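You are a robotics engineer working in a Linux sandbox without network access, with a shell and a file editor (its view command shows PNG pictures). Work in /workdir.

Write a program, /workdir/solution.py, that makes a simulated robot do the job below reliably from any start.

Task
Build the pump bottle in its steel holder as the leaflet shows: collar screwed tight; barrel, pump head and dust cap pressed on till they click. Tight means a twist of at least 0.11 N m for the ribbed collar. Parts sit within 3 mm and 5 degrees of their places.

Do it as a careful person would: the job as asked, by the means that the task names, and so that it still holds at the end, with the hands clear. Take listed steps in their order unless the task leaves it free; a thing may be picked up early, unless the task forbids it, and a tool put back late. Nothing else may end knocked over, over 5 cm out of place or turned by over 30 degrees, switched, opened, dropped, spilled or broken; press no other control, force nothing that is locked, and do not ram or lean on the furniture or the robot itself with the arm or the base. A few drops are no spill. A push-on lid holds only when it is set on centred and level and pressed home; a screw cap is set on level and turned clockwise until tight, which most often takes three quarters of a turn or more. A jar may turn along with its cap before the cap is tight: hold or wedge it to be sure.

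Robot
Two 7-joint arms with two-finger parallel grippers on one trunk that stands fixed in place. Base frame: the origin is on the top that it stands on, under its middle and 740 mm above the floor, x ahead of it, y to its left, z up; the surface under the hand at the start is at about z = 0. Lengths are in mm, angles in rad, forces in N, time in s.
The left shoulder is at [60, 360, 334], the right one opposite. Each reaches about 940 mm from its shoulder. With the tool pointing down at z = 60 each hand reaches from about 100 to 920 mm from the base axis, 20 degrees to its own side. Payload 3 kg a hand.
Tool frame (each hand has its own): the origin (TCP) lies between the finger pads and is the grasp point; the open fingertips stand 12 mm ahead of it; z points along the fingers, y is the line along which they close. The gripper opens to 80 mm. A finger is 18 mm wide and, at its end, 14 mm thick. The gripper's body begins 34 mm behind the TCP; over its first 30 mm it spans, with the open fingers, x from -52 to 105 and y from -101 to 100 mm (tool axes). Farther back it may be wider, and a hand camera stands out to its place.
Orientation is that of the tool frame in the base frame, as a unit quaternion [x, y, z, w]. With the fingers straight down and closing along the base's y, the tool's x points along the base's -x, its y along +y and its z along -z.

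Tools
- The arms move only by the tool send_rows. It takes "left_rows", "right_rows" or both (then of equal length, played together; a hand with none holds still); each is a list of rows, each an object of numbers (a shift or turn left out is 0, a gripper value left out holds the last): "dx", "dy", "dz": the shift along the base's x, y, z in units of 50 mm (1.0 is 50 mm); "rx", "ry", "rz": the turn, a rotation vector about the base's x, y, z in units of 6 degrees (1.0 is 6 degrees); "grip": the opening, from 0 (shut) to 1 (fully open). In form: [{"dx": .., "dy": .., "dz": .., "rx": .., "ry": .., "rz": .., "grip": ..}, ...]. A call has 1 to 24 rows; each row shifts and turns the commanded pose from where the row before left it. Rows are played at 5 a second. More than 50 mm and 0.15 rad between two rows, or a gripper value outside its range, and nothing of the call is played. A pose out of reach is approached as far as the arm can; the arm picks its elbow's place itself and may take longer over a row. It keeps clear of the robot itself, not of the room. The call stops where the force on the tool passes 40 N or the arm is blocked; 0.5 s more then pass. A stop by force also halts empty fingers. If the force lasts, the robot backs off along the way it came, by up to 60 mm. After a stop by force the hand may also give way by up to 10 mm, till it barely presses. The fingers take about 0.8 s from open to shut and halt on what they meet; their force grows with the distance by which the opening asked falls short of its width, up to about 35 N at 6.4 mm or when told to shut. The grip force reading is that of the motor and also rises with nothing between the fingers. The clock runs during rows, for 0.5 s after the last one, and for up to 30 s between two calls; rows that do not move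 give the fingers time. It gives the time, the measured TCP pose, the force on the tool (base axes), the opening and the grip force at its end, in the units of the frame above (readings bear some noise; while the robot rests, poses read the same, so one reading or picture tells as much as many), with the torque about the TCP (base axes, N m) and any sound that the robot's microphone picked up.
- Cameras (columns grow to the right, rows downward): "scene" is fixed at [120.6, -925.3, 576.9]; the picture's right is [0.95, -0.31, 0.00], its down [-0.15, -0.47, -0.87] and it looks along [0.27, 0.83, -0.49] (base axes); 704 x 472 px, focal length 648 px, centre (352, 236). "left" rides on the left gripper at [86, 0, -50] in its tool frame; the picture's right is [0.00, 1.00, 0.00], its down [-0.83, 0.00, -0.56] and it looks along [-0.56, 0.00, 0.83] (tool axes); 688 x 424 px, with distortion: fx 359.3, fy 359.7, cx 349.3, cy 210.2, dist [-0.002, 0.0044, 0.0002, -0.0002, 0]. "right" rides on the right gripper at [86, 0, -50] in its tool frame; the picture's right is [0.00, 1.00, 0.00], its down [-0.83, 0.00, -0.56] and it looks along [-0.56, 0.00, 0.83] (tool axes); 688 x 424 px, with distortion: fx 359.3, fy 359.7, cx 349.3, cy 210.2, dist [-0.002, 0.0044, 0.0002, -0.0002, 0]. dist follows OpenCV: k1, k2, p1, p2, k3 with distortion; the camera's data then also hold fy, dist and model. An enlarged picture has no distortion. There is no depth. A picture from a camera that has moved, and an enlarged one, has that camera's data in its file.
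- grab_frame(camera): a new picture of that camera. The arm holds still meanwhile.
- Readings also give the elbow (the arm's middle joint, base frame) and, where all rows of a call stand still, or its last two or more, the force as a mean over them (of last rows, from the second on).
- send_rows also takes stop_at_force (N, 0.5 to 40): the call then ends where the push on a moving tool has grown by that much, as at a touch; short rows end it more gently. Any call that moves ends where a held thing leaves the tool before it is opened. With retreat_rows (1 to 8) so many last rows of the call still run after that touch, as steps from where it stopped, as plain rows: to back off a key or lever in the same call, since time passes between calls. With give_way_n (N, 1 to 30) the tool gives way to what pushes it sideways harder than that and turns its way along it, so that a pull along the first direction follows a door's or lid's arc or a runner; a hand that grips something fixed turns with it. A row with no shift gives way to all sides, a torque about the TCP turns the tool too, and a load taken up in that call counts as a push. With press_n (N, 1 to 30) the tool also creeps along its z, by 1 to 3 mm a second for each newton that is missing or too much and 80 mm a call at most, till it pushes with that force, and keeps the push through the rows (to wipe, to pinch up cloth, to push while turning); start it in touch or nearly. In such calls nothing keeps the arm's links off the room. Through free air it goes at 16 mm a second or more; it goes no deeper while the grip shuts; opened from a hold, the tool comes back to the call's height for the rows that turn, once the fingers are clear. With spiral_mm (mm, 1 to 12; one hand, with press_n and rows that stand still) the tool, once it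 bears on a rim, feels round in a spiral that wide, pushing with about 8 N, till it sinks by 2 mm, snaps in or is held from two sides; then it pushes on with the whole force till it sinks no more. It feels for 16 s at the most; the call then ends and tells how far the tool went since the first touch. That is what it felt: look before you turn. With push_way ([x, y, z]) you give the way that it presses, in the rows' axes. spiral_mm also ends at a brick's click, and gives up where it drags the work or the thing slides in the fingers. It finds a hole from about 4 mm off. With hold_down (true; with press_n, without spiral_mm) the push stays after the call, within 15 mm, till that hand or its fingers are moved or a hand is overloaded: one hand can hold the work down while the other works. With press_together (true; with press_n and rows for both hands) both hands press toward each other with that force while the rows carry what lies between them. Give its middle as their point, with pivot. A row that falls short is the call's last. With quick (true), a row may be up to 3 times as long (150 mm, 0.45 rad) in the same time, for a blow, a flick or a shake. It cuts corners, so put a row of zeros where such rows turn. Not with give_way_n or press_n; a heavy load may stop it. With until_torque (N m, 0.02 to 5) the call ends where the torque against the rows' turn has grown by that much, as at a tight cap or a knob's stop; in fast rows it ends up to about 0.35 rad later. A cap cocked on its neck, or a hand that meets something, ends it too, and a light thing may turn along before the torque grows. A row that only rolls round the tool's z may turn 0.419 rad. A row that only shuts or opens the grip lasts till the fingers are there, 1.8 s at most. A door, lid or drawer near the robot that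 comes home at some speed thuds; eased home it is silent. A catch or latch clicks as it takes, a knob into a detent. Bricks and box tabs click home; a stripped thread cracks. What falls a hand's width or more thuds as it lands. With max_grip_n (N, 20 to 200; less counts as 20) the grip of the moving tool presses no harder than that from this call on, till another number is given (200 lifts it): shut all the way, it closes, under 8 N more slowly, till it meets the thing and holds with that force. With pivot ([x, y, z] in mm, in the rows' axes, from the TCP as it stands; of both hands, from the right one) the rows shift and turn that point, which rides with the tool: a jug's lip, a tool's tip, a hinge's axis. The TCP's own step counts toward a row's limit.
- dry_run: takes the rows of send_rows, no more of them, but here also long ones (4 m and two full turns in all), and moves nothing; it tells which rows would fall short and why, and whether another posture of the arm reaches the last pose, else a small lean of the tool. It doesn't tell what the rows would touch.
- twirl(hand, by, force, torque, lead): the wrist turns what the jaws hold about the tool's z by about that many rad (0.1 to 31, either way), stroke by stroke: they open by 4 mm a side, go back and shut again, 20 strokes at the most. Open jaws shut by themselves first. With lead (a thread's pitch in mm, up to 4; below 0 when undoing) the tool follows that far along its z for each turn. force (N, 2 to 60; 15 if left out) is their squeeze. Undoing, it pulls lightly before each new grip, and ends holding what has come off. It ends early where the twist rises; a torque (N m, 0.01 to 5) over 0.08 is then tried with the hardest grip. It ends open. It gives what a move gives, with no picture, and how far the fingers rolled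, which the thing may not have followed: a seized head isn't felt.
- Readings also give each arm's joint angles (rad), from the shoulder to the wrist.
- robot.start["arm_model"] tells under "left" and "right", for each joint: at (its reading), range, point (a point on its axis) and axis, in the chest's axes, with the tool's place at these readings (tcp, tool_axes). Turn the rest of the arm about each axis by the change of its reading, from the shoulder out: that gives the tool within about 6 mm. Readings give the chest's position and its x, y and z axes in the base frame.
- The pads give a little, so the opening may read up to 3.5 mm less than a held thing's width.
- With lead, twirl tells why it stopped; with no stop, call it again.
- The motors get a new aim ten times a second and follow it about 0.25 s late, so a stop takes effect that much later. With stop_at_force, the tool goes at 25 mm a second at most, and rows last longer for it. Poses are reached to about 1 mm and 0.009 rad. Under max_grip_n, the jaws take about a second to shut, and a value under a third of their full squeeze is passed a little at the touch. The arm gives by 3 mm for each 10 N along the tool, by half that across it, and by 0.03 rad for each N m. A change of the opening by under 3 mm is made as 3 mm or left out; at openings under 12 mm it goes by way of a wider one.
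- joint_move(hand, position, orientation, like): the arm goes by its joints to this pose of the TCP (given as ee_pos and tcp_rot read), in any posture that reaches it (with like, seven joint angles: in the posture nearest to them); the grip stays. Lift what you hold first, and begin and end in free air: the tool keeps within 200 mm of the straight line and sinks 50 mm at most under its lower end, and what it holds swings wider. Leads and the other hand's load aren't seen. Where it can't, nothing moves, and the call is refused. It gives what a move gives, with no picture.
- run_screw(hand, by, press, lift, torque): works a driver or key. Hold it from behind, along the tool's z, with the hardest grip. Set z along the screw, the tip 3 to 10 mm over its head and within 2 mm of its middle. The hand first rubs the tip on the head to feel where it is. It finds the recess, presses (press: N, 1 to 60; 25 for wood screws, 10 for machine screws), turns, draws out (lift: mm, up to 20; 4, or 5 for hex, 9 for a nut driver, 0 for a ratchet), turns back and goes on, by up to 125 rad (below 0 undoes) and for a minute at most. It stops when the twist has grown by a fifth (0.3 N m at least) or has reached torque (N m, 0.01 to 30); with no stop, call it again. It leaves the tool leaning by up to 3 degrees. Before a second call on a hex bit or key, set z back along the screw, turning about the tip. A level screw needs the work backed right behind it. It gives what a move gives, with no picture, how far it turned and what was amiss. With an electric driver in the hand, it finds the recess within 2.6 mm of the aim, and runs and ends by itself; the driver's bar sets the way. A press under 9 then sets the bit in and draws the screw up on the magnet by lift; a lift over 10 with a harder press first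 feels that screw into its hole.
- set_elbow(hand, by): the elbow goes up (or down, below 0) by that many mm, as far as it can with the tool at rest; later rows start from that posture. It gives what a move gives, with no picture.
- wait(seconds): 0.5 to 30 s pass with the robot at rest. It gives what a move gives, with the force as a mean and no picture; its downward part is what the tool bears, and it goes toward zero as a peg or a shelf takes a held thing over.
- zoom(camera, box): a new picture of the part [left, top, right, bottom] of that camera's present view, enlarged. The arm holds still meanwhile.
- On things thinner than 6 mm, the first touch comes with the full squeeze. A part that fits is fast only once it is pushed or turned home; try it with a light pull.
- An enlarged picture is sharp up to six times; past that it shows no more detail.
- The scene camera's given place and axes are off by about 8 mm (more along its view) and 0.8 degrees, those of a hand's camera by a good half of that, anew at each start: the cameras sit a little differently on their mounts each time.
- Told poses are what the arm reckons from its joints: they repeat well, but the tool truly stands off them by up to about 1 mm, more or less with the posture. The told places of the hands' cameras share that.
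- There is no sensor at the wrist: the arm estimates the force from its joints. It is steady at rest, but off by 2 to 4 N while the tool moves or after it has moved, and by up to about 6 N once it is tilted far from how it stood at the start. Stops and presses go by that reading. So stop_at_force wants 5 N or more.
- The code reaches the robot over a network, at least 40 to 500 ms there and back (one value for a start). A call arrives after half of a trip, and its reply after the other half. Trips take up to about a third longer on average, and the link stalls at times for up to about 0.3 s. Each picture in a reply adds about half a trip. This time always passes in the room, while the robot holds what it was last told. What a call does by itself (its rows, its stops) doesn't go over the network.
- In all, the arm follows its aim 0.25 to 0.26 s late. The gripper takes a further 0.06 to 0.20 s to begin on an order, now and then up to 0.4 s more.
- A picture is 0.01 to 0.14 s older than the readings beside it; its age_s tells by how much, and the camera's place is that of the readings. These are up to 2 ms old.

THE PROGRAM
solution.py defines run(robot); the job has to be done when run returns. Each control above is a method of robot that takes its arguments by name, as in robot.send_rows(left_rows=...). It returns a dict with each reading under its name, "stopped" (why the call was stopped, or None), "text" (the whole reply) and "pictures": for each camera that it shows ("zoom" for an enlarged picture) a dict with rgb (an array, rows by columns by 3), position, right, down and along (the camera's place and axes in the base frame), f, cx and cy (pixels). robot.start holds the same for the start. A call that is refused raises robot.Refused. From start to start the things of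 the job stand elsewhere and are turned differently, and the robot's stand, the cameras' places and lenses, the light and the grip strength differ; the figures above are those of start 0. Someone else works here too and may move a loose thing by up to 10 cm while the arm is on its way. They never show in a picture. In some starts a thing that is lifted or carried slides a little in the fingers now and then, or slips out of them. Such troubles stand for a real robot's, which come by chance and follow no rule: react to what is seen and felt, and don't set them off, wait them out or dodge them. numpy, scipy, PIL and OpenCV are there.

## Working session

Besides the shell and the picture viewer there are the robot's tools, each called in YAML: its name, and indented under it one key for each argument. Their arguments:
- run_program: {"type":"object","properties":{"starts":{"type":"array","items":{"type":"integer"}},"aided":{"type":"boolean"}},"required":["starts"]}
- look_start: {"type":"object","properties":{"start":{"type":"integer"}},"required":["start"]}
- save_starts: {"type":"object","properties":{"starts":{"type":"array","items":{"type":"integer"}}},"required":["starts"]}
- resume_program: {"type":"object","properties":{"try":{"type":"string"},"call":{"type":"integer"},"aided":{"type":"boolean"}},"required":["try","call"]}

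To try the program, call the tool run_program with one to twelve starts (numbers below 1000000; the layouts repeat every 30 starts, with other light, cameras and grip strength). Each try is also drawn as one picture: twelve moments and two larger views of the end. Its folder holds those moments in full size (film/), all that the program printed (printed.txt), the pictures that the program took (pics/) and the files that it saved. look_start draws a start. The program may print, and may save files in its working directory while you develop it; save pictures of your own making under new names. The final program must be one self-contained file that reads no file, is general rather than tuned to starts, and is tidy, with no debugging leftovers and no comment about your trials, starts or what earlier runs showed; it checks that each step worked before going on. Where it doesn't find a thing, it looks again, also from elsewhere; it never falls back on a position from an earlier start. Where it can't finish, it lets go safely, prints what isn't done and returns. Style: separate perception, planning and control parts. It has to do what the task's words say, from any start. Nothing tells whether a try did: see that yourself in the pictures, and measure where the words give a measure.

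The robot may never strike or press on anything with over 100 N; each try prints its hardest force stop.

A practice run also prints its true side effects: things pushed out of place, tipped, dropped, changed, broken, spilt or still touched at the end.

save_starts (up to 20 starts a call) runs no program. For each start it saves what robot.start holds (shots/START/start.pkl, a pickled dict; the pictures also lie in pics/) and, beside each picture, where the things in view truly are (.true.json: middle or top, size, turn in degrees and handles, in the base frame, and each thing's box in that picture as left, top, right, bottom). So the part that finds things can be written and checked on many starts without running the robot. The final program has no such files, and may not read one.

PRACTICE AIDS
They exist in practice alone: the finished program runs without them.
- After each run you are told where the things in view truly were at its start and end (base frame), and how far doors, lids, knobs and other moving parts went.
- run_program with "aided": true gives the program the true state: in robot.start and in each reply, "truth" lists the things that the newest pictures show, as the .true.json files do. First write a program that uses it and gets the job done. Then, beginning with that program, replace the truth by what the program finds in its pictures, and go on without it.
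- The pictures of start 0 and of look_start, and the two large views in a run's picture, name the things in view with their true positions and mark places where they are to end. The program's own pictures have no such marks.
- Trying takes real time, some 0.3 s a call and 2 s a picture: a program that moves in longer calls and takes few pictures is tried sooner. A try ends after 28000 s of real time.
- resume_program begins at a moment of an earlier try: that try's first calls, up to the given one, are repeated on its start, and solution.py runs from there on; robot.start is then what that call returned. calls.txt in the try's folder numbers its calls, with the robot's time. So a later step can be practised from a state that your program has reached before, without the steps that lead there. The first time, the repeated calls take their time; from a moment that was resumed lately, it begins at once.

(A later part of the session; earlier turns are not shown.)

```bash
    def find_parts(self, views, thorough):
        world, holder = self.world, self.world.things[HOLDER]
        spots = occupied_spots(views, world.board, world.leaflet, holder)
        known, levels = world.stack, partial(world.board.levels, holder=holder)
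        for kind in (kind for kind in self.ORDER if kind not in world.built):
            found = find_candidates(self.finders[kind], views, spots, levels, known, 0.12 if thorough else 0.3)
            self.candidates[kind] = found
            world.things.pop(kind, None)
            if found:
                world.things[kind] = found[0]
                known += [found[0]] if found[0].score > 0.15 else []

    def close_ups(self, arm, thing, count):
        """Enlarged pictures of a part from different sides."""
        poses, views = [], []
        for _ in range(count):
            poses.append(arm.travel_to_any(arm.planner.viewpoints(
                thing.middle, arm.pose, arm.opening, poses, (thing.kind,))))
            views.append(arm.close_up(thing.middle, np.hypot(thing.kind.height / 2, thing.kind.radius) + 4))
        return views

    def calibrate(self, arm, earlier=()):
        holder = self.world.things[HOLDER]
        views = self.close_ups(arm, holder, 4)
        arm.mount.grey = learn_grey_from_wood(views)
        holder = calibrate_on(arm.mount, list(earlier) + views, self.finders[HOLDER], holder)
        arm.calibrated = True
        if not self.world.built and arm.side == "left":
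            self.world.things[HOLDER], self.views[HOLDER] = holder, views

    def examine(self, arm, thing, error=3.0):
        """The part's pose from close by, or None if it is not about where it was thought to be."""
        kind, finder = thing.kind, self.finders[thing.kind]
        views = self.views[kind] = self.close_ups(arm, thing, 2)
        starts = [thing]
        if thing.lean > 45:
            starts.append(Thing(kind, thing.at(kind.height), -thing.axis))
        seen = max((finder.tumble(views, start, error, 0.15) for start in starts), key=lambda t: t.score)
        if seen.lean < 5:
            seen = finder.refine(views, Thing(kind, seen.middle - kind.height / 2 * UP), np.eye(3))
        colour = finder.colour_score(views, seen.base[None], seen.axis[None])[0]
        self.note("examine", thing, seen, colour)
        return seen if seen.score > kind.least_score and colour > 0.15 else None

    def note(self, *things):
        pass

    def locate(self, arm, kind):
        """Looks at the places where a loose part may be until it is found."""
        guesses = [self.world.things[kind]] if kind in self.world.things else []
        for guess in guesses + self.candidates.pop(kind, [])[1:3]:
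            seen = self.examine(arm, guess)
            if seen is not None:
                self.world.things[kind] = seen
                return seen
        raise Setback(f"the {kind.name} is not where it was looked for")

    def still_there(self, arm, thing):
        """A last look from where the hand is: the pose of a part that has not moved, or None."""
        view = arm.close_up(thing.middle, np.hypot(thing.kind.height / 2, thing.kind.radius) + 4)
        if arm.load is not None:
            view.hidden.append(arm.load.thing(arm.pose).skin())
        if view.sample(view.rgb, thing.skin())[1].mean() < 0.4:
            return thing
        finder = self.finders[thing.kind]
        seen = finder.slide([view], thing, 2.0)
        self.note("still", thing, seen, 0)
        if seen.score < 0.7 * thing.kind.least_score or np.linalg.norm(seen.base - thing.base) > 3:
            return None
        return seen

    def check_load(self, arm):
        """How the held part sits in the fingers."""
        pose = arm.pose
        held = arm.load.thing(pose)
        low = held.at(0.4 * min(held.kind.hold, held.kind.height))
        view = arm.close_up(low, np.hypot(held.kind.hold / 2, held.kind.radius) + 4)
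        x, y, z = pose.axes.T
        finder = self.finders[held.kind]
        seen = finder.refine([view], held, (2.0 * x, 0.6 * y, 3.0 * z), (0.08 * np.cross(y, held.axis),))
        self.note("load", held, seen, finder.slide([view], held, 0.2).score)
        if seen.score < 0.5 * held.kind.least_score:
            raise Setback(f"the {held.kind.name} is not seen in the fingers as it was taken")
        if np.linalg.norm(seen.base - held.base) > 1.2 or angle_between(seen.axis, held.axis) > 2.5:
            arm.load = Load.of(seen, pose)


class Builder:
    """Puts the bottle together."""
    ATTEMPTS = 7

    def __init__(self, robot):
        self.link, start = Link(robot), robot.start
        chest, chest_axes = np.array(start["chest position"]), np.array(start["chest axes"])
        chains = {side: Chain(start["arm_model"][side], chest, chest_axes) for side in PARKING}
        self.world = World([(chain.shoulder, 75.0) for chain in chains.values()] + [(chest, 25.0)])
        self.arms = {side: Arm(self.link, side, Planner(self.world, chains[side])) for side in PARKING}
        self.left = self.arms["left"]
        self.watch = Watch(self.world, self.arms)
        self.faults = []

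    def build(self):
        setbacks, troubled = 0, True
        while len(self.world.built) < len(STEPS) and setbacks < self.ATTEMPTS:
            try:
                if troubled:
                    self.take_stock(thorough=setbacks % 3 == 2)
                    troubled = False
                else:
                    self.install(STEPS[len(self.world.built)])
                    setbacks = 0
            except Setback as setback:
                print(f"Setback: {setback}.")
                setbacks, troubled = setbacks + 1, True
        self.let_go()
        for arm in self.arms.values():
            with suppress(Setback):
                arm.park()
        self.faults += [f"the {kind.name} is not in place" for kind in STEPS[len(self.world.built):]]
        print("Not done: " + "; ".join(self.faults) + "." if self.faults else "The bottle is built.")

    def let_go(self):
        """Puts down whatever is held and frees the hands."""
        for arm in sorted(self.arms.values(), key=lambda arm: -arm.pose.position[2]):
            with suppress(Setback):
                if arm.load is not None:
                    arm.rise(40)
                    self.put_down(arm, arm.planner.free_spots(arm.load.kind, arm.pose.position))
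            with suppress(Setback):
                arm.release(min(arm.opening + 12, FULL_OPENING))
                if arm.pose.position[2] < 200:
                    arm.rise(110)

    def take_stock(self, thorough):
        """Looks at everything anew, and at whether the last part put on is still there."""
        world = self.world
        self.let_go()
        self.watch.survey(thorough)
        while world.built and not self.in_place(world.built[-1]):
            world.built.pop()
        kind = STEPS[len(world.built)]
        if kind not in world.things or world.things[kind].score < 0.2:
            perched = self.watch.examine(self.left, world.seated(kind, loose=True), 6.0)
            if perched is not None:
                world.things[kind] = perched
        if perched_far := None:
            pass

    def in_place(self, kind):
        """Whether a part is seen in its place on the bottle."""
        goal = self.world.seated(kind)
        seen = self.watch.examine(self.left, goal)
        if seen is not None:
            self.world.things[kind] = seen
        return seen is not None and seen.lean < 4 and (np.abs(seen.base - goal.base) < (2.5, 2.5, 1.6)).all()

    def install(self, kind):
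        world = self.world
        if not self.rests_on_bottle(kind):
            self.fetch(kind)
            self.set_on(kind)
        if kind is COLLAR:
            self.run_down()
            self.tighten()
        elif kind.rest:
            self.press_home(kind)
        if not self.in_place(kind):
            raise Setback(f"the {kind.name} is not seen in its place")
        world.built.append(kind)
        print(f"The {kind.name} is in place.")

    def rests_on_bottle(self, kind):
        thing, goal = self.world.things.get(kind), self.world.seated(kind)
        return (thing is not None and thing.lean < 5 and level_distance(thing.base, goal.base) < 2.5
                and thing.base[2] < goal.base[2] + kind.rest + 2.5)

    # ---- taking parts up and putting them down

    def take_over(self, arm):
        """Makes one arm the one that works."""
        for other in self.arms.values():
            if other is not arm:
                other.park()
        if not arm.calibrated:
            self.watch.calibrate(arm)

    def fetch(self, kind):
        """Ends with the part hanging straight down from the left hand."""
        world, left, shunned = self.world, self.left, None
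        if kind not in world.things:
            raise Setback(f"the {kind.name} is not to be seen")
        for _ in range(6):
            thing = world.things[kind]
            if thing.lean < 15 and left.planner.top_grasps(Thing(kind, thing.base), left.pose, shunned):
                self.take_over(left)
                thing = self.watch.locate(left, kind)
                grasps = left.planner.top_grasps(thing, left.pose, shunned) if thing.lean < 5 else []
                grasp = self.pick(left, thing, grasps)
                if grasp is not None and left.opening < kind.width - 0.2:
                    return left.rise(25)
                if grasp is not None:
                    # The pads are on the head's nozzle, or the part has keeled over.
                    shunned = left.pose.yaw
                    left.release(grasp.opening)
                    left.rise(60)
                    continue
            self.transfer(kind)
            shunned = None
        raise Setback(f"the {kind.name} cannot be taken from above")

    def pick(self, arm, thing, grasps):
        """Closes the hand on a part by the first grasp that there is a way to."""
        kind = thing.kind
        for grasp in islice(grasps, 10):
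            hover = grasp.pose.moved(max(thing.skin()[:, 2].max() + 35 - grasp.pose.position[2], 45) * UP)
            arm.grip(grasp.opening)
            if not arm.travel(hover, [grasp.pose]):
                continue
            if self.watch.still_there(arm, thing) is None:
                raise Setback(f"the {kind.name} has moved")
            arm.move(hover.moved(-12 * UP), step=12)
            arm.settle(hover.moved(-12 * UP))
            if arm.feel_toward(grasp.pose, step=4.0, force=8.0) > 2.5:
                raise Setback(f"the fingers met something beside the {kind.name}")
            arm.settle(grasp.pose)
            arm.grip(0)
            if not kind.least_width - 4 < arm.opening < kind.girth + 4:
                raise Setback(f"the fingers did not close on the {kind.name}")
            arm.load = Load.of(thing, arm.pose)
            arm.load.base[1] = arm.load.axis[1] = 0.0
            return grasp
        return None

    def transfer(self, kind):
        """Brings a part to a free spot near the left arm, and stands it up if that can be done."""
        spots = self.left.planner.free_spots(kind, self.world.things[kind].middle)
        for arm, righting in choose_carriers(self.arms, self.world.things[kind], spots):
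            self.take_over(arm)
            thing = self.watch.locate(arm, kind)
            options = list(islice(arm.planner.transfers(thing, arm.pose, spots, righting), 4))
            grasp = self.pick(arm, thing, [grasp for grasp, _ in options])
            if grasp is not None:
                arm.rise(30)
                return self.put_down(arm, spots, next(lean for g, lean in options if g is grasp))
        raise Setback(f"the {kind.name} cannot be reached")

    def put_down(self, arm, spots, lean=0.0):
        kind = arm.load.kind
        for pose in islice(arm.planner.landings(arm.load, spots, arm.pose, lean), 40):
            thing = arm.load.thing(pose)
            if thing.lean > 45 and not self.left.planner.can_right(thing, spots):
                continue
            if arm.travel(pose.moved(30 * UP), [pose]):
                arm.move(pose.moved(14 * UP), step=8)
                arm.feel_toward(pose.moved(-2.5 * UP))
                arm.release(kind.girth + 12)
                if thing.lean < 45:
                    thing = Thing(kind, np.r_[thing.base[:2], BOARD_TOP])
                self.world.things[kind] = thing
                self.watch.candidates.pop(kind, None)
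                return arm.rise(max(thing.skin()[:, 2].max() + 35 - arm.pose.position[2], 40))
        raise Setback(f"there is no room to put the {kind.name} down")

    # ---- at the bottle

    def set_on(self, kind):
        """Lowers the held part onto the bottle until it rests there, and lets it go."""
        world, arm = self.world, self.left
        below = world.stack[-1]
        entry = max(thing.at(thing.kind.height)[2] for thing in world.stack) + 3
        goal = world.seated(kind, loose=True).base
        hover = goal + (entry - goal[2] + 50) * UP
        yaws = arm.planner.bottle_yaws(arm.load, goal, arm.pose)
        if not any(arm.travel(arm.load.carrier(hover, yaw), [arm.load.carrier(goal, yaw)]) for yaw in yaws):
            raise Setback("there is no way to the bottle")
        yaw = arm.pose.yaw
        for _ in range(3):
            if self.watch.still_there(arm, below) is None:
                raise Setback("the bottle has moved")
            self.watch.check_load(arm)
            arm.move(arm.load.carrier(np.r_[goal[:2], entry + 3], yaw), step=12)
            arm.settle(arm.load.carrier(np.r_[goal[:2], entry + 3], yaw))
            down = arm.load.carrier(goal, yaw)
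            gap = arm.feel_toward(down.moved(-4 * UP)) - 4
            self.watch.note("gap", gap)
            if gap > 2.0:
                arm.press(10, spiral_mm=3)
                arm.press(2, rows=8)
                gap = arm.pose.position[2] - down.position[2]
                self.watch.note("gap after spiral", gap)
            if gap <= 2.0:
                arm.release(kind.width + 14)
                world.things[kind] = world.seated(kind, loose=True)
                return arm.rise(kind.height - kind.hold + FINGERTIP + 15)
            arm.move(arm.pose.at_height(arm.load.carrier(hover, yaw).position[2]), step=10)
        raise Setback(f"the {kind.name} does not go on")

    def press_home(self, kind):
        """Presses on the part's top with the shut fingers until it clicks."""
        arm, thing = self.left, self.world.things[kind]
        top = Pose(thing.at(kind.height + FINGERTIP), arm.pose.yaw)
        if level_distance(arm.pose.position, top.position) > 5:
            top = arm.travel_to_any(top.moved(30 * UP).turned(turn) for turn in (0, 60, -60, 120)).moved(-30 * UP)
        arm.grip(0)
        arm.move(top.moved(9 * UP), step=10)
        arm.settle(top.moved(9 * UP))
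        gap = arm.feel_toward(top.moved(-(kind.rest + 3) * UP)) - kind.rest - 3
        self.watch.note("press gap", gap)
        if gap > 3.5:
            raise Setback(f"the {kind.name} stands too high to be pressed")
        for force in (14, 20, 25, 30, 30):
            reply = arm.press(force, rows=8)
            self.watch.note("press", force, arm.pose.position, arm.read("force"), reply.get("heard"))
            if "snap" in reply.get("heard", ""):
                break
        arm.rise(40)
        arm.grip(FULL_OPENING)

    def free_turn(self, way, most):
        """How far the left hand can turn about the bottle, either way."""
        pose = self.left.pose
        return next((angle for angle in np.linspace(most, 0, 6, endpoint=False)
                     if self.left.can_follow([pose, pose.turned(way * angle)])), 0.0)

    def run_down(self):
        """Turns the collar down its thread; pressing on it keeps the bottle from turning along."""
        arm, world = self.left, self.world
        seat = world.seated(COLLAR).base
        height = world.things[COLLAR].base[2] - seat[2]
        arm.grip(COLLAR.girth + 14)
        above = Pose(seat + (COLLAR.hold + 55) * UP, arm.pose.yaw)
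        arm.travel_to_any(above.turned(turn) for turn in (0, 60, -60, 120))
        left = 360 * height / THREAD_PITCH + 20
        for _ in range(6):
            if left < 5:
                break
            arm.move(arm.pose, arm.pose.turned(self.free_turn(1, 270)))
            grasp = Pose(seat + (COLLAR.hold + 2 + THREAD_PITCH * left / 360) * UP, arm.pose.yaw)
            arm.settle(replace(grasp, position=np.r_[seat[:2], arm.pose.position[2]]))
            if arm.feel_toward(grasp, step=4.0, force=8.0) > 3:
                raise Setback("the fingers met something beside the collar")
            stroke = self.free_turn(-1, min(left, 270))
            arm.grip(0)
            arm.press(15)
            count = int(stroke / 8) + 1
            arm.play([{"rz": -stroke / count / 6}] * count, press_n=15)
            self.watch.note("stroke", stroke, arm.pose.position, arm.read("force"))
            arm.press(2, rows=8)
            arm.grip(COLLAR.girth + 14)
            left -= stroke
        arm.rise(50)
        seen = self.watch.examine(arm, world.seated(COLLAR))
        if seen is None or seen.lean > 5:
            raise Setback("the collar is not seen on the bottle")
        world.things[COLLAR] = seen

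    def tighten(self):
        """Turns the collar while the other hand holds the barrel, until both feel it tight."""
        world = self.world
        self.take_over(self.arms["right"])
        for hold, turn in plan_tightening({side: arm.planner for side, arm in self.arms.items()})[:5]:
            holder, turner = self.arms[hold.side], self.arms[turn.side]
            turner.park()
            try:
                tight = (self.enter(holder, hold, HOLDING_OPENING, shut=True)
                         and self.enter(turner, turn, COLLAR.girth + 14, shut=False)
                         and self.wind_up(holder, turner))
            finally:
                self.leave(turner, turn, COLLAR.girth + 14)
                self.leave(holder, hold, HOLDING_OPENING)
            if tight:
                return
        self.faults.append("the collar is screwed down, but its twist could not be measured")

    def enter(self, arm, stance, opening, shut):
        """Brings a hand round the bottle; tells whether it got there."""
        grasp, near, *_ = stance.way
        arm.grip(opening)
        try:
            arm.swing(stance.way[-1], stance.posture)
        except Setback:
            return False
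        if not arm.can_follow(stance.way[::-1] + ([] if shut else [grasp.turned(-STROKE)])):
            return False
        arm.move(near.at_height(grasp.position[2] + 110), step=15)
        for pose in (near.at_height(grasp.position[2] + 25), grasp):
            if arm.feel_toward(pose, step=5.0, force=9.0) > 3:
                return False
            arm.settle(pose)
        if shut:
            arm.grip(0)
        return not shut or abs(arm.opening - BARREL.width) < 3.5

    def leave(self, arm, stance, opening):
        if level_distance(arm.pose.position, stance.way[0].position) < 60:
            arm.grip(opening)
            onward = [pose for pose in stance.way if pose.position[2] > arm.pose.position[2] + 5]
            if onward:
                arm.move(*onward, step=15)
        arm.park()

    def wind_up(self, holder, turner):
        """Turns the collar in small steps until the twist shows in both hands."""
        def twists():
            return np.array([turner.read("torque")[2], -holder.read("torque")[2]])

        start = turner.pose
        for _ in range(14):
            turner.grip(0)
            rest = np.mean([twists() for _ in range(3) if turner.play([STILL])], 0)
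            felt = [np.zeros(2)] * 2
            for _ in range(int(STROKE / 2)):
                turner.play([{"rz": -2 / 6}])
                felt.append(twists() - rest)
                self.watch.note("twist", felt[-1], turner.read("force"), holder.read("force"))
                if np.mean(felt[-2:], 0).min() > 2 * TIGHT:
                    return True
            if np.mean(felt[-4:], 0).min() > 1.3 * TIGHT:
                return True
            turner.grip(COLLAR.girth + 14)
            turner.move(start)
        return False


def run(robot):
    Builder(robot).build()
E
python - <<'E'
p='/workdir/src/30_control.py'; s=open(p).read()
s=s.replace("        if perched_far := None:\n            pass\n","")
s=s.replace("choose_carriers(self.arms, self.world.things[kind], spots):\n","choose_carriers(self.planners, self.world.things[kind], spots):\n            arm = self.arms[side]\n").replace("for arm, righting in choose_carriers","for side, righting in choose_carriers")
s=s.replace("""        self.arms = {side: Arm(self.link, side, Planner(self.world, chains[side])) for side in PARKING}
""","""        self.planners = {side: Planner(self.world, chain) for side, chain in chains.items()}
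        self.arms = {side: Arm(self.link, side, planner) for side, planner in self.planners.items()}
""").replace("plan_tightening({side: arm.planner for side, arm in self.arms.items()})","plan_tightening(self.planners)").replace("        world = self.world\n        self.take_over(self.arms[\"right\"])\n","")
open(p,'w').write(s)
p='/workdir/src/20_planning.py'; s=open(p).read()
s=s.replace('''    def top_grasps(self, thing, start):
        """Grasps straight from above for an upright part, the best first."""
        point = thing.at(thing.kind.hold)
        grasps = self.rate([Pose(point, start.yaw + turn) for turn in range(-180, 180, 10)], thing)
''','''    def top_grasps(self, thing, start, shunned=None):
        """Grasps straight from above for an upright part, the best first. Given a `shunned` yaw,
        only those that close across it."""
        yaws = [yaw for yaw in start.yaw + np.arange(-180, 180, 10)
                if shunned is None or abs((yaw - shunned) % 180 - 90) < 16]
        grasps = self.rate([Pose(thing.at(thing.kind.hold), yaw) for yaw in yaws], thing)
''')
s=s.replace('''    def postures(self, way):''','''    def can_right(self, thing, spots):
        return next(self.transfers(thing, Pose(thing.base, 0.0), spots), None) is not None

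    def bottle_yaws(self, load, goal, start):
        """The yaws at which the hand has room to bring its load onto the bottle, nearest first."""
        poses = [load.carrier(goal, start.yaw + turn) for turn in sorted(range(-180, 180, 30), key=abs)]
        rooms = self.world.room(posed(Hand.skin(load.kind.girth + 14), poses),
                                [load.kind, HOLDER] + self.world.built)
        return [pose.yaw for pose, good in zip(poses, self.reachable(poses) & (rooms > 6)) if good]

    def postures(self, way):''')
s=s.replace('''@dataclass
class Stance:''','''def choose_carriers(planners, thing, spots):
    """Which arms can bring a part to a free spot, and whether upright; the best way first."""
    for righting in (True, False):
        options = []
        for side, planner in planners.items():
            for grasp, _ in islice(planner.transfers(thing, Pose(thing.base, 0.0), spots, righting), 1):
                awkward = abs(grasp.pose.tilt) / 3 * (thing.lean < 45) + abs(grasp.pose.roll) / 3
                options.append((awkward + 3 * (side != "left") - grasp.merit, side))
        yield from ((side, righting) for _, side in sorted(options))


@dataclass
class Stance:''')
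s=s.replace('''        points, gaps = skin[..., :3], []
''','''        points, gaps = skin[..., :3], []
''').replace('''        beside = self.board.outside(skin[..., :3])
''','''        beside = self.board.outside(skin[..., :3])
''')
s=s.replace('''        below = self.things[self.built[-1]].base if self.built else holder
''','''        below = self.things[([HOLDER] + self.built)[min(STEPS.index(kind), len(self.built))]].base
''')
s=s.replace("room = world.room(swept, world.built).min()","room = world.room(swept, world.built + [COLLAR]).min()").replace("room = world.room(hand, world.built)","room = world.room(hand, world.built + [COLLAR])")
open(p,'w').write(s)
p='/workdir/src/00_parts.py'; s=open(p).read()
s=s.replace("from dataclasses","from contextlib import suppress\nfrom dataclasses").replace("import cached_property","import cached_property, partial").replace("combinations, product","combinations, islice, product")
s=s.replace("""screwed

""","""screwed
    least_score: float = 0.15   # the share of its outline that close views show at least

""",1)
s=s.replace('''    @cached_property
    def footing''','''    @cached_property
    def least_width(self):
        """The narrowest place that the pads may close on."""
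        return 2 * min(r for r, _, _ in self.drums if r > 5)

    @cached_property
    def footing''')
s=s.replace("STEPS = (FOOT, PISTON, BARREL, PUMP, COLLAR, HEAD, CAP)\n","STEPS = (FOOT, PISTON, BARREL, PUMP, COLLAR, HEAD, CAP)\nTHREAD_PITCH = 3.0\nTIGHT = 0.11                # N m\n")
open(p,'w').write(s)
p='/workdir/src/10_perception.py'; s=open(p).read()
s=s.replace('''def find_board(''','''def learn_grey_from_wood(views):
    """The colour cast of a camera, from views that mostly show the board."""
    grid = table_grid(4.0)
    grid = grid[views[0].board.outside(grid) < -5]
    samples = [view.sample(view.raw_tint, grid) for view in views]
    return np.median(np.vstack([tint[seen] for tint, seen in samples]), 0) - WOOD


def find_board(''',1)
open(p,'w').write(s)
E
cat > dev/tail.py <<'E'


# ---- DEV
import pickle, time, traceback
np.set_printoptions(precision=2, suppress=True, linewidth=220)
NAMES={HOLDER:'steel bottle holder',FOOT:'bottle foot',PISTON:'piston',BARREL:'frosted barrel',PUMP:'pump',COLLAR:'ribbed collar',HEAD:'pump head',CAP:'dust cap'}
DEV={'truth':{}, 'n':0, 'views':[], 'calls':0}
_call=Link.call
def call(self,name,**a):
    r=_call(self,name,**a); DEV['calls']+=1
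    if r.get('truth'): DEV['truth'].update({t['name']:t for t in r['truth']})
    extra=[k+':'+str(v) for k,v in r.items() if not k.startswith(('left_','right_','chest','clock','stopped','text','pictures','truth','arm_model','every row','stops so far'))]
    with open('log.txt','a') as f:
        s=a.get('hand') or a.get('camera') or ('left' if 'left_rows' in a else 'right'); R=self.readings
        if s not in('left','right'): s='left'
        P=Pose.of(R[s+'_ee_pos'],Rotation.from_quat(R[s+'_tcp_rot']).as_matrix())
        print(DEV['calls'],R['clock'],name,s,len(a.get(s+'_rows',[])),{k:v for k,v in a.items() if not k.endswith('rows') and k in('press_n','stop_at_force','spiral_mm','max_grip_n')} or '',P.position,'%.1f %.1f %.1f'%(P.yaw,P.tilt,P.roll),R[s+'_force'],R[s+'_opening'],r.get('stopped') or '',extra or '',file=f)
    if any('lean' in e or 'thud' in e for e in extra): print('   !!',DEV['calls'],extra)
    return r
Link.call=call
_view=Arm.view
def view(self,picture):
    v=_view(self,picture); DEV['views'].append(dict(pic=picture,side=self.side,view=v,pose=self.pose,opening=self.opening)); return v
Arm.view=view
def note(self,tag,*a):
    if a and isinstance(a[0],Thing):
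        old,seen,x=a; t=DEV['truth'].get(NAMES.get(old.kind)); n=2 if tag=='examine' else 1
        print('   #%d'%DEV['n'],DEV['calls'],tag,old.kind.name,seen.base,'d',seen.base-old.base,'l%.1f s%.2f x%.2f'%(seen.lean,seen.score,x),('err %s'%(seen.middle-t['centre']) if t else ''))
        vs=DEV['views'][-n:]
        pickle.dump(dict(tag=tag,kind=old.kind.name,old=(old.base,old.axis),seen=(seen.base,seen.axis,seen.score),truth=t,pics=[(v['pic'],v['view'].hidden,v['pose'].position,v['pose'].axes,v['opening']) for v in vs],mount=vars(vs[0]['view'].mount).copy(),board=vars(self.world.board)),open('fit%03d.pkl'%DEV['n'],'wb')); DEV['n']+=1
    else: print('   ',DEV['calls'],tag,*a)
Watch.note=note
def dump(b,name):
    w=b.world
    pickle.dump(dict(calls=DEV['calls'],board=w.board and vars(w.board),leaflet=w.leaflet and vars(w.leaflet),built=[k.name for k in w.built],things={k.name:(t.base,t.axis,t.score) for k,t in w.things.items()},mounts={s:(vars(a.mount),a.calibrated) for s,a in b.arms.items()}),open(name,'wb'))
def restore(b,name):
    d=pickle.load(open(name,'rb')); w=b.world; K={k.name:k for k in STEPS+(HOLDER,RING)}; DEV['calls']=d['calls']
    w.board=Board(**d['board']); w.leaflet=Leaflet(**d['leaflet']); w.built=[K[n] for n in d['built']]; w.things={K[n]:Thing(K[n],*t) for n,t in d['things'].items()}
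    for s,(m,c) in d['mounts'].items(): b.arms[s].mount=Mount(**m); b.arms[s].calibrated=c
_install=Builder.install
def install(self,kind):
    dump(self,'state_%s_%d.pkl'%(kind.name,DEV['calls'])); print('--',kind.name,'call',DEV['calls'],'clock',self.link.readings['clock'],'real %.0f'%(time.time()-DEV['t0']),flush=True); return _install(self,kind)
Builder.install=install
_survey=Watch.survey
def survey(self,*a):
    try: _survey(self,*a)
    finally:
        m=self.arms['left'].mount; print('   survey',m.shift,np.degrees(m.turn),m.grey,' '.join('%s %s l%d s%.2f'%(k.name[:3],t.middle.round().astype(int),t.lean,t.score) for k,t in self.world.things.items()))
Watch.survey=survey
def run(robot):
    DEV['t0']=time.time(); b=Builder(robot)
    if RESUME:
        pics=pickle.load(open('/workdir/shots/0/start.pkl','rb')); 
        restore(b,RESUME); ts=b.take_stock; b.take_stock=lambda thorough:setattr(b,'take_stock',ts)
    b.build(); print('end call',DEV['calls'],'clock',b.link.readings['clock'],'real %.0f'%(time.time()-DEV['t0']))
E
cat > build.sh <<'E'
#!/bin/bash
# build.sh [dev [resume-state]]
cd /workdir; cat src/*.py > solution.py
if [ "$1" = dev ]; then cat dev/tail.py >> solution.py; echo "RESUME='$2'" >> solution.py; fi
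python -m py_compile solution.py && python -m pyflakes solution.py 2>/dev/null; wc -l solution.py
E
chmod +x build.sh; ./build.sh dev; cd dev; (OMP_NUM_THREADS=1 python t_survey.py 30 32 37 > /tmp/a.txt 2>&1 & OMP_NUM_THREADS=1 python t_survey.py 48 55 56 > /tmp/b.txt 2>&1; wait); cat /tmp/a.txt /tmp/b.txt; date
```

```text
1906 solution.py
30/[ 1.75  7.13 -1.98][ 1.45  7.53 -3.27] 8457 | fo .42/.13 e.2 l1 | pi .48/.00 e1.0 l2 | co .24/.10 e.3 l1 | he .45/.13 e.9 l1 | ri .20/.00 e.0 l4 | pu .37/.15 e.7 l3 | ba .24/.08 e1.1 l91 y1 | ca .22/.00 e1.2 l0  4 11 s
32/[6.53 .43 3.45][5.89 2.02 .86] 5555 | fo .38/.14 e.2 l1 | pi .49/.00 e.8 l26 | co .23/.11 e.6 l2 | he .44/.07 e1.3 l2 | ri .20/.00 e.0 l3 | pu .42/.14 e.7 l3 | ba .14/.07 e.7 l92 y7 | ca .26/.00 e1.3 l1  5 10 s
37/[-1.16  4.15 -3.02][-2.78  5.28 -5.31] 7452 | fo .38/.12 e2.3 l0 | pi .51/.00 e2.8 l2 | co .23/.09 e2.4 l0 | he .45/.07 e2.0 l1 | ri .21/.00 e.0 l4 | pu .40/.07 e2.3 l3 | ba .07/.00 e282.2 l3 | cap NONE  4 10 s
48/[-2.14  2.06  6.85][-1.63  2.79  5.03] 5365 | fo .40/.15 e.9 l0 | pi .32/.00 e2.1 l18 | co .22/.11 e.4 l1 | he .45/.13 e2.7 l1 | ri .19/.00 e.0 l4 | pu .38/.14 e.6 l2 | ba .20/.08 e1.9 l91 y3 | ca .19/.00 e.8 l2  5 10 s
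55/[-2.13 -.55  .44][-1.52 -.05 -.27] 6106 | fo .39/.14 e1.4 l1 | pi .47/.00 e.5 l29 | co .17/.11 e1.0 l2 | he .47/.08 e1.5 l3 | ri .25/.00 e.0 l2 | pu .40/.14 e1.4 l2 | ba .20/.08 e1.8 l91 y11 | ca .19/.00 e2.3 l2  5 10 s
56/[-2.44 -3.21 -3.62][-2.35 -2.8  -4.78] 5987 | fo .39/.15 e.8 l0 | pi .44/.00 e1.0 l4 | co .16/.11 e1.0 l1 | he .43/.00 e2.3 l4 | ri .21/.00 e.0 l1 | pu .38/.13 e.3 l3 | ba .17/.06 e2.1 l91 y0 | ca .19/.00 e1.1 l2  4 10 s
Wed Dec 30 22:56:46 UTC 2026
```

```bash
cd /workdir && cat build.sh && wc -l src/* dev/tail.py && cat src/00_parts* && cat dev/tail.py
```

```text
#!/bin/bash
# build.sh [dev [resume-state]]
cd /workdir; cat src/*.py > solution.py
if [ "$1" = dev ]; then cat dev/tail.py >> solution.py; echo "RESUME='$2'" >> solution.py; fi
python -m py_compile solution.py && python -m pyflakes solution.py 2>/dev/null; wc -l solution.py
  173 src/00_parts.py
  516 src/10_perception.py
  506 src/20_planning.py
  655 src/30_control.py
   55 dev/tail.py
 1905 total
"""Builds the pump bottle in its steel holder.

The file has four parts: the kit (what the parts look like and how they go together),
perception, planning and control. Lengths are in mm and forces in N. Every part is a solid
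of revolution, so its pose is the middle of its base and the direction of its axis.
"""
from contextlib import suppress
from dataclasses import dataclass, field, replace
from functools import cached_property, partial
from itertools import combinations, islice, product

import cv2
import numpy as np
from scipy.optimize import least_squares
from scipy.spatial import cKDTree
from scipy.spatial.transform import Rotation

X, Y, UP = np.eye(3)
BOARD_TOP = 9.0


def unit(v):
    v = np.asarray(v, float)
    return v / np.maximum(np.linalg.norm(v, axis=-1, keepdims=True), 1e-9)


def square_to(axis):
    return unit(np.cross(axis, X if abs(axis[0]) < 0.7 else Y))


def angle_between(a, b):
    return np.degrees(np.arccos(np.clip(unit(a) @ unit(b), -1, 1)))


def heading(angle):
    """The level unit vector that points the given number of degrees to the left of ahead."""
    return np.array([np.cos(np.radians(angle)), np.sin(np.radians(angle)), 0.0])


def bearing(v):
    return float(np.degrees(np.arctan2(v[1], v[0])))


def wrap(angle):
    return (angle + 180.0) % 360.0 - 180.0


def level_distance(a, b):
    return float(np.hypot(a[0] - b[0], a[1] - b[1]))


# ======================================================================================
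# The kit
# ======================================================================================

@dataclass(frozen=True)
class Kind:
    name: str
    profile: tuple          # half section as (radius, height) corners
    tint: tuple             # (log red/green, log blue/green) against a neutral grey
    clear: bool = False     # whether one can see through it
    seat: float = 0.0       # height of its base over the holder's base once it is in place
    hold: float = 0.0       # height of the grasp point over its base, from straight above
    waist: float = 0.0      # the same for a slanted grasp
    width: float = 0.0      # its width between the pads
    rest: float = 0.0       # how far over its seat it stands before it is pressed or screwed
    least_score: float = 0.15   # the share of its outline that close views show at least

    @cached_property
    def height(self):
        return max(h for _, h in self.profile)

    @cached_property
    def radius(self):
        return max(r for r, _ in self.profile)

    @property
    def girth(self):
        return 2 * self.radius

    @cached_property
    def least_width(self):
        """The narrowest place that the pads may close on."""
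        return 2 * min(r for r, _, _ in self.drums if r > 5)

    @cached_property
    def footing(self):
        """The radius of the rim that it stands on."""
        return max(r for r, h in self.profile if h == 0)

    def depth(self, axes):
        """How far its lowest point lies under its base when it points along each of the axes."""
        r, h = np.array(self.profile).T
        return (r * np.hypot(axes[..., :1], axes[..., 1:2]) - h * axes[..., 2:]).max(-1)

    @cached_property
    def drums(self):
        """Cylinders (radius, bottom, top) that enclose it together."""
        levels, drums = sorted({h for _, h in self.profile}), []
        sides = list(zip(self.profile, self.profile[1:] + self.profile[:1]))
        for low, high in zip(levels, levels[1:]):
            r = max(max(a[0], b[0]) for a, b in sides if min(a[1], b[1]) <= low < max(a[1], b[1]))
            if drums and abs(drums[-1][0] - r) < 1.5:
                r, low = max(r, drums[-1][0]), drums.pop()[1]
            drums.append((r, low, high))
        return drums


GREY, WOOD, BROWN = (0.02, -0.03), (0.12, -0.19), (0.2, -0.36)
SALMON, TEAL, GOLD = (0.5, -0.14), (-0.6, 0.03), (0.27, -0.62)

HOLDER = Kind("holder", ((0, 0), (40, 0), (40, 17), (39, 18), (22, 18), (20.7, 16.7), (20.7, 10),
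                         (0, 10)), GREY)
RING = Kind("ring", ((8, 0), (14, 0), (14, 14), (8, 14)), BROWN)
FOOT = Kind("foot", ((0, 0), (20, 0), (20, 18.5), (16.3, 18.5), (16.3, 23.3), (15.1, 24.5),
                     (2.5, 24.5), (2.5, 29), (0, 29)), SALMON, seat=10, hold=23, waist=13, width=40)
PISTON = Kind("piston", ((0, 6), (3, 6), (3, 1.2), (4.2, 0), (15.8, 0), (15.8, 13), (14.3, 14.5),
                         (0, 14.5)), TEAL, seat=34, hold=15, waist=8, width=31.6)
BARREL = Kind("barrel", ((16.5, 0), (20, 0), (20, 76), (11, 76), (11, 90), (8, 90), (8, 74),
                         (16.5, 74)), GREY, clear=True, seat=28, hold=78, waist=60, width=40, rest=4.5)
PUMP = Kind("pump", ((0, 0), (7.65, 0), (7.65, 20), (12, 20), (12, 22.5), (6.5, 22.5), (6.5, 34),
                     (2.5, 34), (2.5, 46), (0, 46)), GREY, seat=98, hold=37, waist=31, width=13)
COLLAR = Kind("collar", ((13, 0), (20, 0), (20, 18), (16.5, 18), (16.5, 24), (13, 24), (13, 16.5),
                         (7.5, 16.5), (7.5, 14.5), (13, 14.5)), GOLD, seat=106, hold=17, waist=11, width=40,
              rest=4.5)
HEAD = Kind("head", ((0, 16), (2.7, 16), (2.7, 0), (12, 0), (12, 24.5), (10.5, 26), (0, 26)),
            SALMON, seat=128, hold=22, waist=14, width=24, rest=5.5)
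CAP = Kind("cap", ((16.7, 0), (20, 0), (20, 36), (0, 36), (0, 34), (16.7, 34)), GREY, clear=True,
           seat=124, hold=33, waist=21, width=40, rest=1.0)

STEPS = (FOOT, PISTON, BARREL, PUMP, COLLAR, HEAD, CAP)
THREAD_PITCH = 3.0
TIGHT = 0.11                # N m


@dataclass
class Thing:
    """A part at a pose, with the score (0 to 1) by which the pictures support it."""
    kind: Kind
    base: np.ndarray
    axis: np.ndarray = field(default_factory=UP.copy)
    score: float = 0.0

    def at(self, height):
        return self.base + height * self.axis

    @property
    def middle(self):
        return self.at(self.kind.height / 2)

    @property
    def lean(self):
        return float(angle_between(self.axis, UP))



    def distance(self, points):
        """From the part's outside to the points; below 0 within it."""
        offset = points - self.base
        along = offset @ self.axis
        aside = np.sqrt(np.maximum((offset ** 2).sum(-1) - along ** 2, 0))
        gaps = [(aside - max(r, 5.0), np.maximum(low - along, along - high))
                for r, low, high in self.kind.drums]
        return np.min([np.hypot(np.maximum(a, 0), np.maximum(b, 0)) + np.minimum(np.maximum(a, b), 0)
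                       for a, b in gaps], 0)

    def skin(self):
        """Points on the part's outside."""
        first = square_to(self.axis)
        angles = np.radians(np.arange(0, 360, 22.5))[:, None]
        ring = np.cos(angles) * first + np.sin(angles) * np.cross(self.axis, first)
        return np.vstack([self.at(h) + r * ring for r, low, high in self.kind.drums
                          for h in np.linspace(low, high, int((high - low) / 10) + 2)])


# ---- DEV
import pickle, time, traceback
np.set_printoptions(precision=2, suppress=True, linewidth=220)
NAMES={HOLDER:'steel bottle holder',FOOT:'bottle foot',PISTON:'piston',BARREL:'frosted barrel',PUMP:'pump',COLLAR:'ribbed collar',HEAD:'pump head',CAP:'dust cap'}
DEV={'truth':{}, 'n':0, 'views':[], 'calls':0}
_call=Link.call
def call(self,name,**a):
    r=_call(self,name,**a); DEV['calls']+=1
    if r.get('truth'): DEV['truth'].update({t['name']:t for t in r['truth']})
    extra=[k+':'+str(v) for k,v in r.items() if not k.startswith(('left_','right_','chest','clock','stopped','text','pictures','truth','arm_model','every row','stops so far'))]
    with open('log.txt','a') as f:
        s=a.get('hand') or a.get('camera') or ('left' if 'left_rows' in a else 'right'); R=self.readings
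        if s not in('left','right'): s='left'
        P=Pose.of(R[s+'_ee_pos'],Rotation.from_quat(R[s+'_tcp_rot']).as_matrix())
        print(DEV['calls'],R['clock'],name,s,len(a.get(s+'_rows',[])),{k:v for k,v in a.items() if not k.endswith('rows') and k in('press_n','stop_at_force','spiral_mm','max_grip_n')} or '',P.position,'%.1f %.1f %.1f'%(P.yaw,P.tilt,P.roll),R[s+'_force'],R[s+'_opening'],r.get('stopped') or '',extra or '',file=f)
    if any('lean' in e or 'thud' in e for e in extra): print('   !!',DEV['calls'],extra)
    return r
Link.call=call
_view=Arm.view
def view(self,picture):
    v=_view(self,picture); DEV['views'].append(dict(pic=picture,side=self.side,view=v,pose=self.pose,opening=self.opening)); return v
Arm.view=view
def note(self,tag,*a):
    if a and isinstance(a[0],Thing):
        old,seen,x=a; t=DEV['truth'].get(NAMES.get(old.kind)); n=2 if tag=='examine' else 1
        print('   #%d'%DEV['n'],DEV['calls'],tag,old.kind.name,seen.base,'d',seen.base-old.base,'l%.1f s%.2f x%.2f'%(seen.lean,seen.score,x),('err %s'%(seen.middle-t['centre']) if t else ''))
        vs=DEV['views'][-n:]
        pickle.dump(dict(tag=tag,kind=old.kind.name,old=(old.base,old.axis),seen=(seen.base,seen.axis,seen.score),truth=t,pics=[(v['pic'],v['view'].hidden,v['pose'].position,v['pose'].axes,v['opening']) for v in vs],mount=vars(vs[0]['view'].mount).copy(),board=vars(self.world.board)),open('fit%03d.pkl'%DEV['n'],'wb')); DEV['n']+=1
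    else: print('   ',DEV['calls'],tag,*a)
Watch.note=note
def dump(b,name):
    w=b.world
    pickle.dump(dict(calls=DEV['calls'],board=w.board and vars(w.board),leaflet=w.leaflet and vars(w.leaflet),built=[k.name for k in w.built],things={k.name:(t.base,t.axis,t.score) for k,t in w.things.items()},mounts={s:(vars(a.mount),a.calibrated) for s,a in b.arms.items()}),open(name,'wb'))
def restore(b,name):
    d=pickle.load(open(name,'rb')); w=b.world; K={k.name:k for k in STEPS+(HOLDER,RING)}; DEV['calls']=d['calls']
    w.board=Board(**d['board']); w.leaflet=Leaflet(**d['leaflet']); w.built=[K[n] for n in d['built']]; w.things={K[n]:Thing(K[n],*t) for n,t in d['things'].items()}
    for s,(m,c) in d['mounts'].items(): b.arms[s].mount=Mount(**m); b.arms[s].calibrated=c
_install=Builder.install
def install(self,kind):
    dump(self,'state_%s_%d.pkl'%(kind.name,DEV['calls'])); print('--',kind.name,'call',DEV['calls'],'clock',self.link.readings['clock'],'real %.0f'%(time.time()-DEV['t0']),flush=True); return _install(self,kind)
Builder.install=install
_survey=Watch.survey
def survey(self,*a):
    try: _survey(self,*a)
    finally:
        m=self.arms['left'].mount; print('   survey',m.shift,np.degrees(m.turn),m.grey,' '.join('%s %s l%d s%.2f'%(k.name[:3],t.middle.round().astype(int),t.lean,t.score) for k,t in self.world.things.items()))
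Watch.survey=survey
def run(robot):
    DEV['t0']=time.time(); b=Builder(robot)
    if RESUME:
        pics=pickle.load(open('/workdir/shots/0/start.pkl','rb')); 
        restore(b,RESUME); ts=b.take_stock; b.take_stock=lambda thorough:setattr(b,'take_stock',ts)
    b.build(); print('end call',DEV['calls'],'clock',b.link.readings['clock'],'real %.0f'%(time.time()-DEV['t0']))
```

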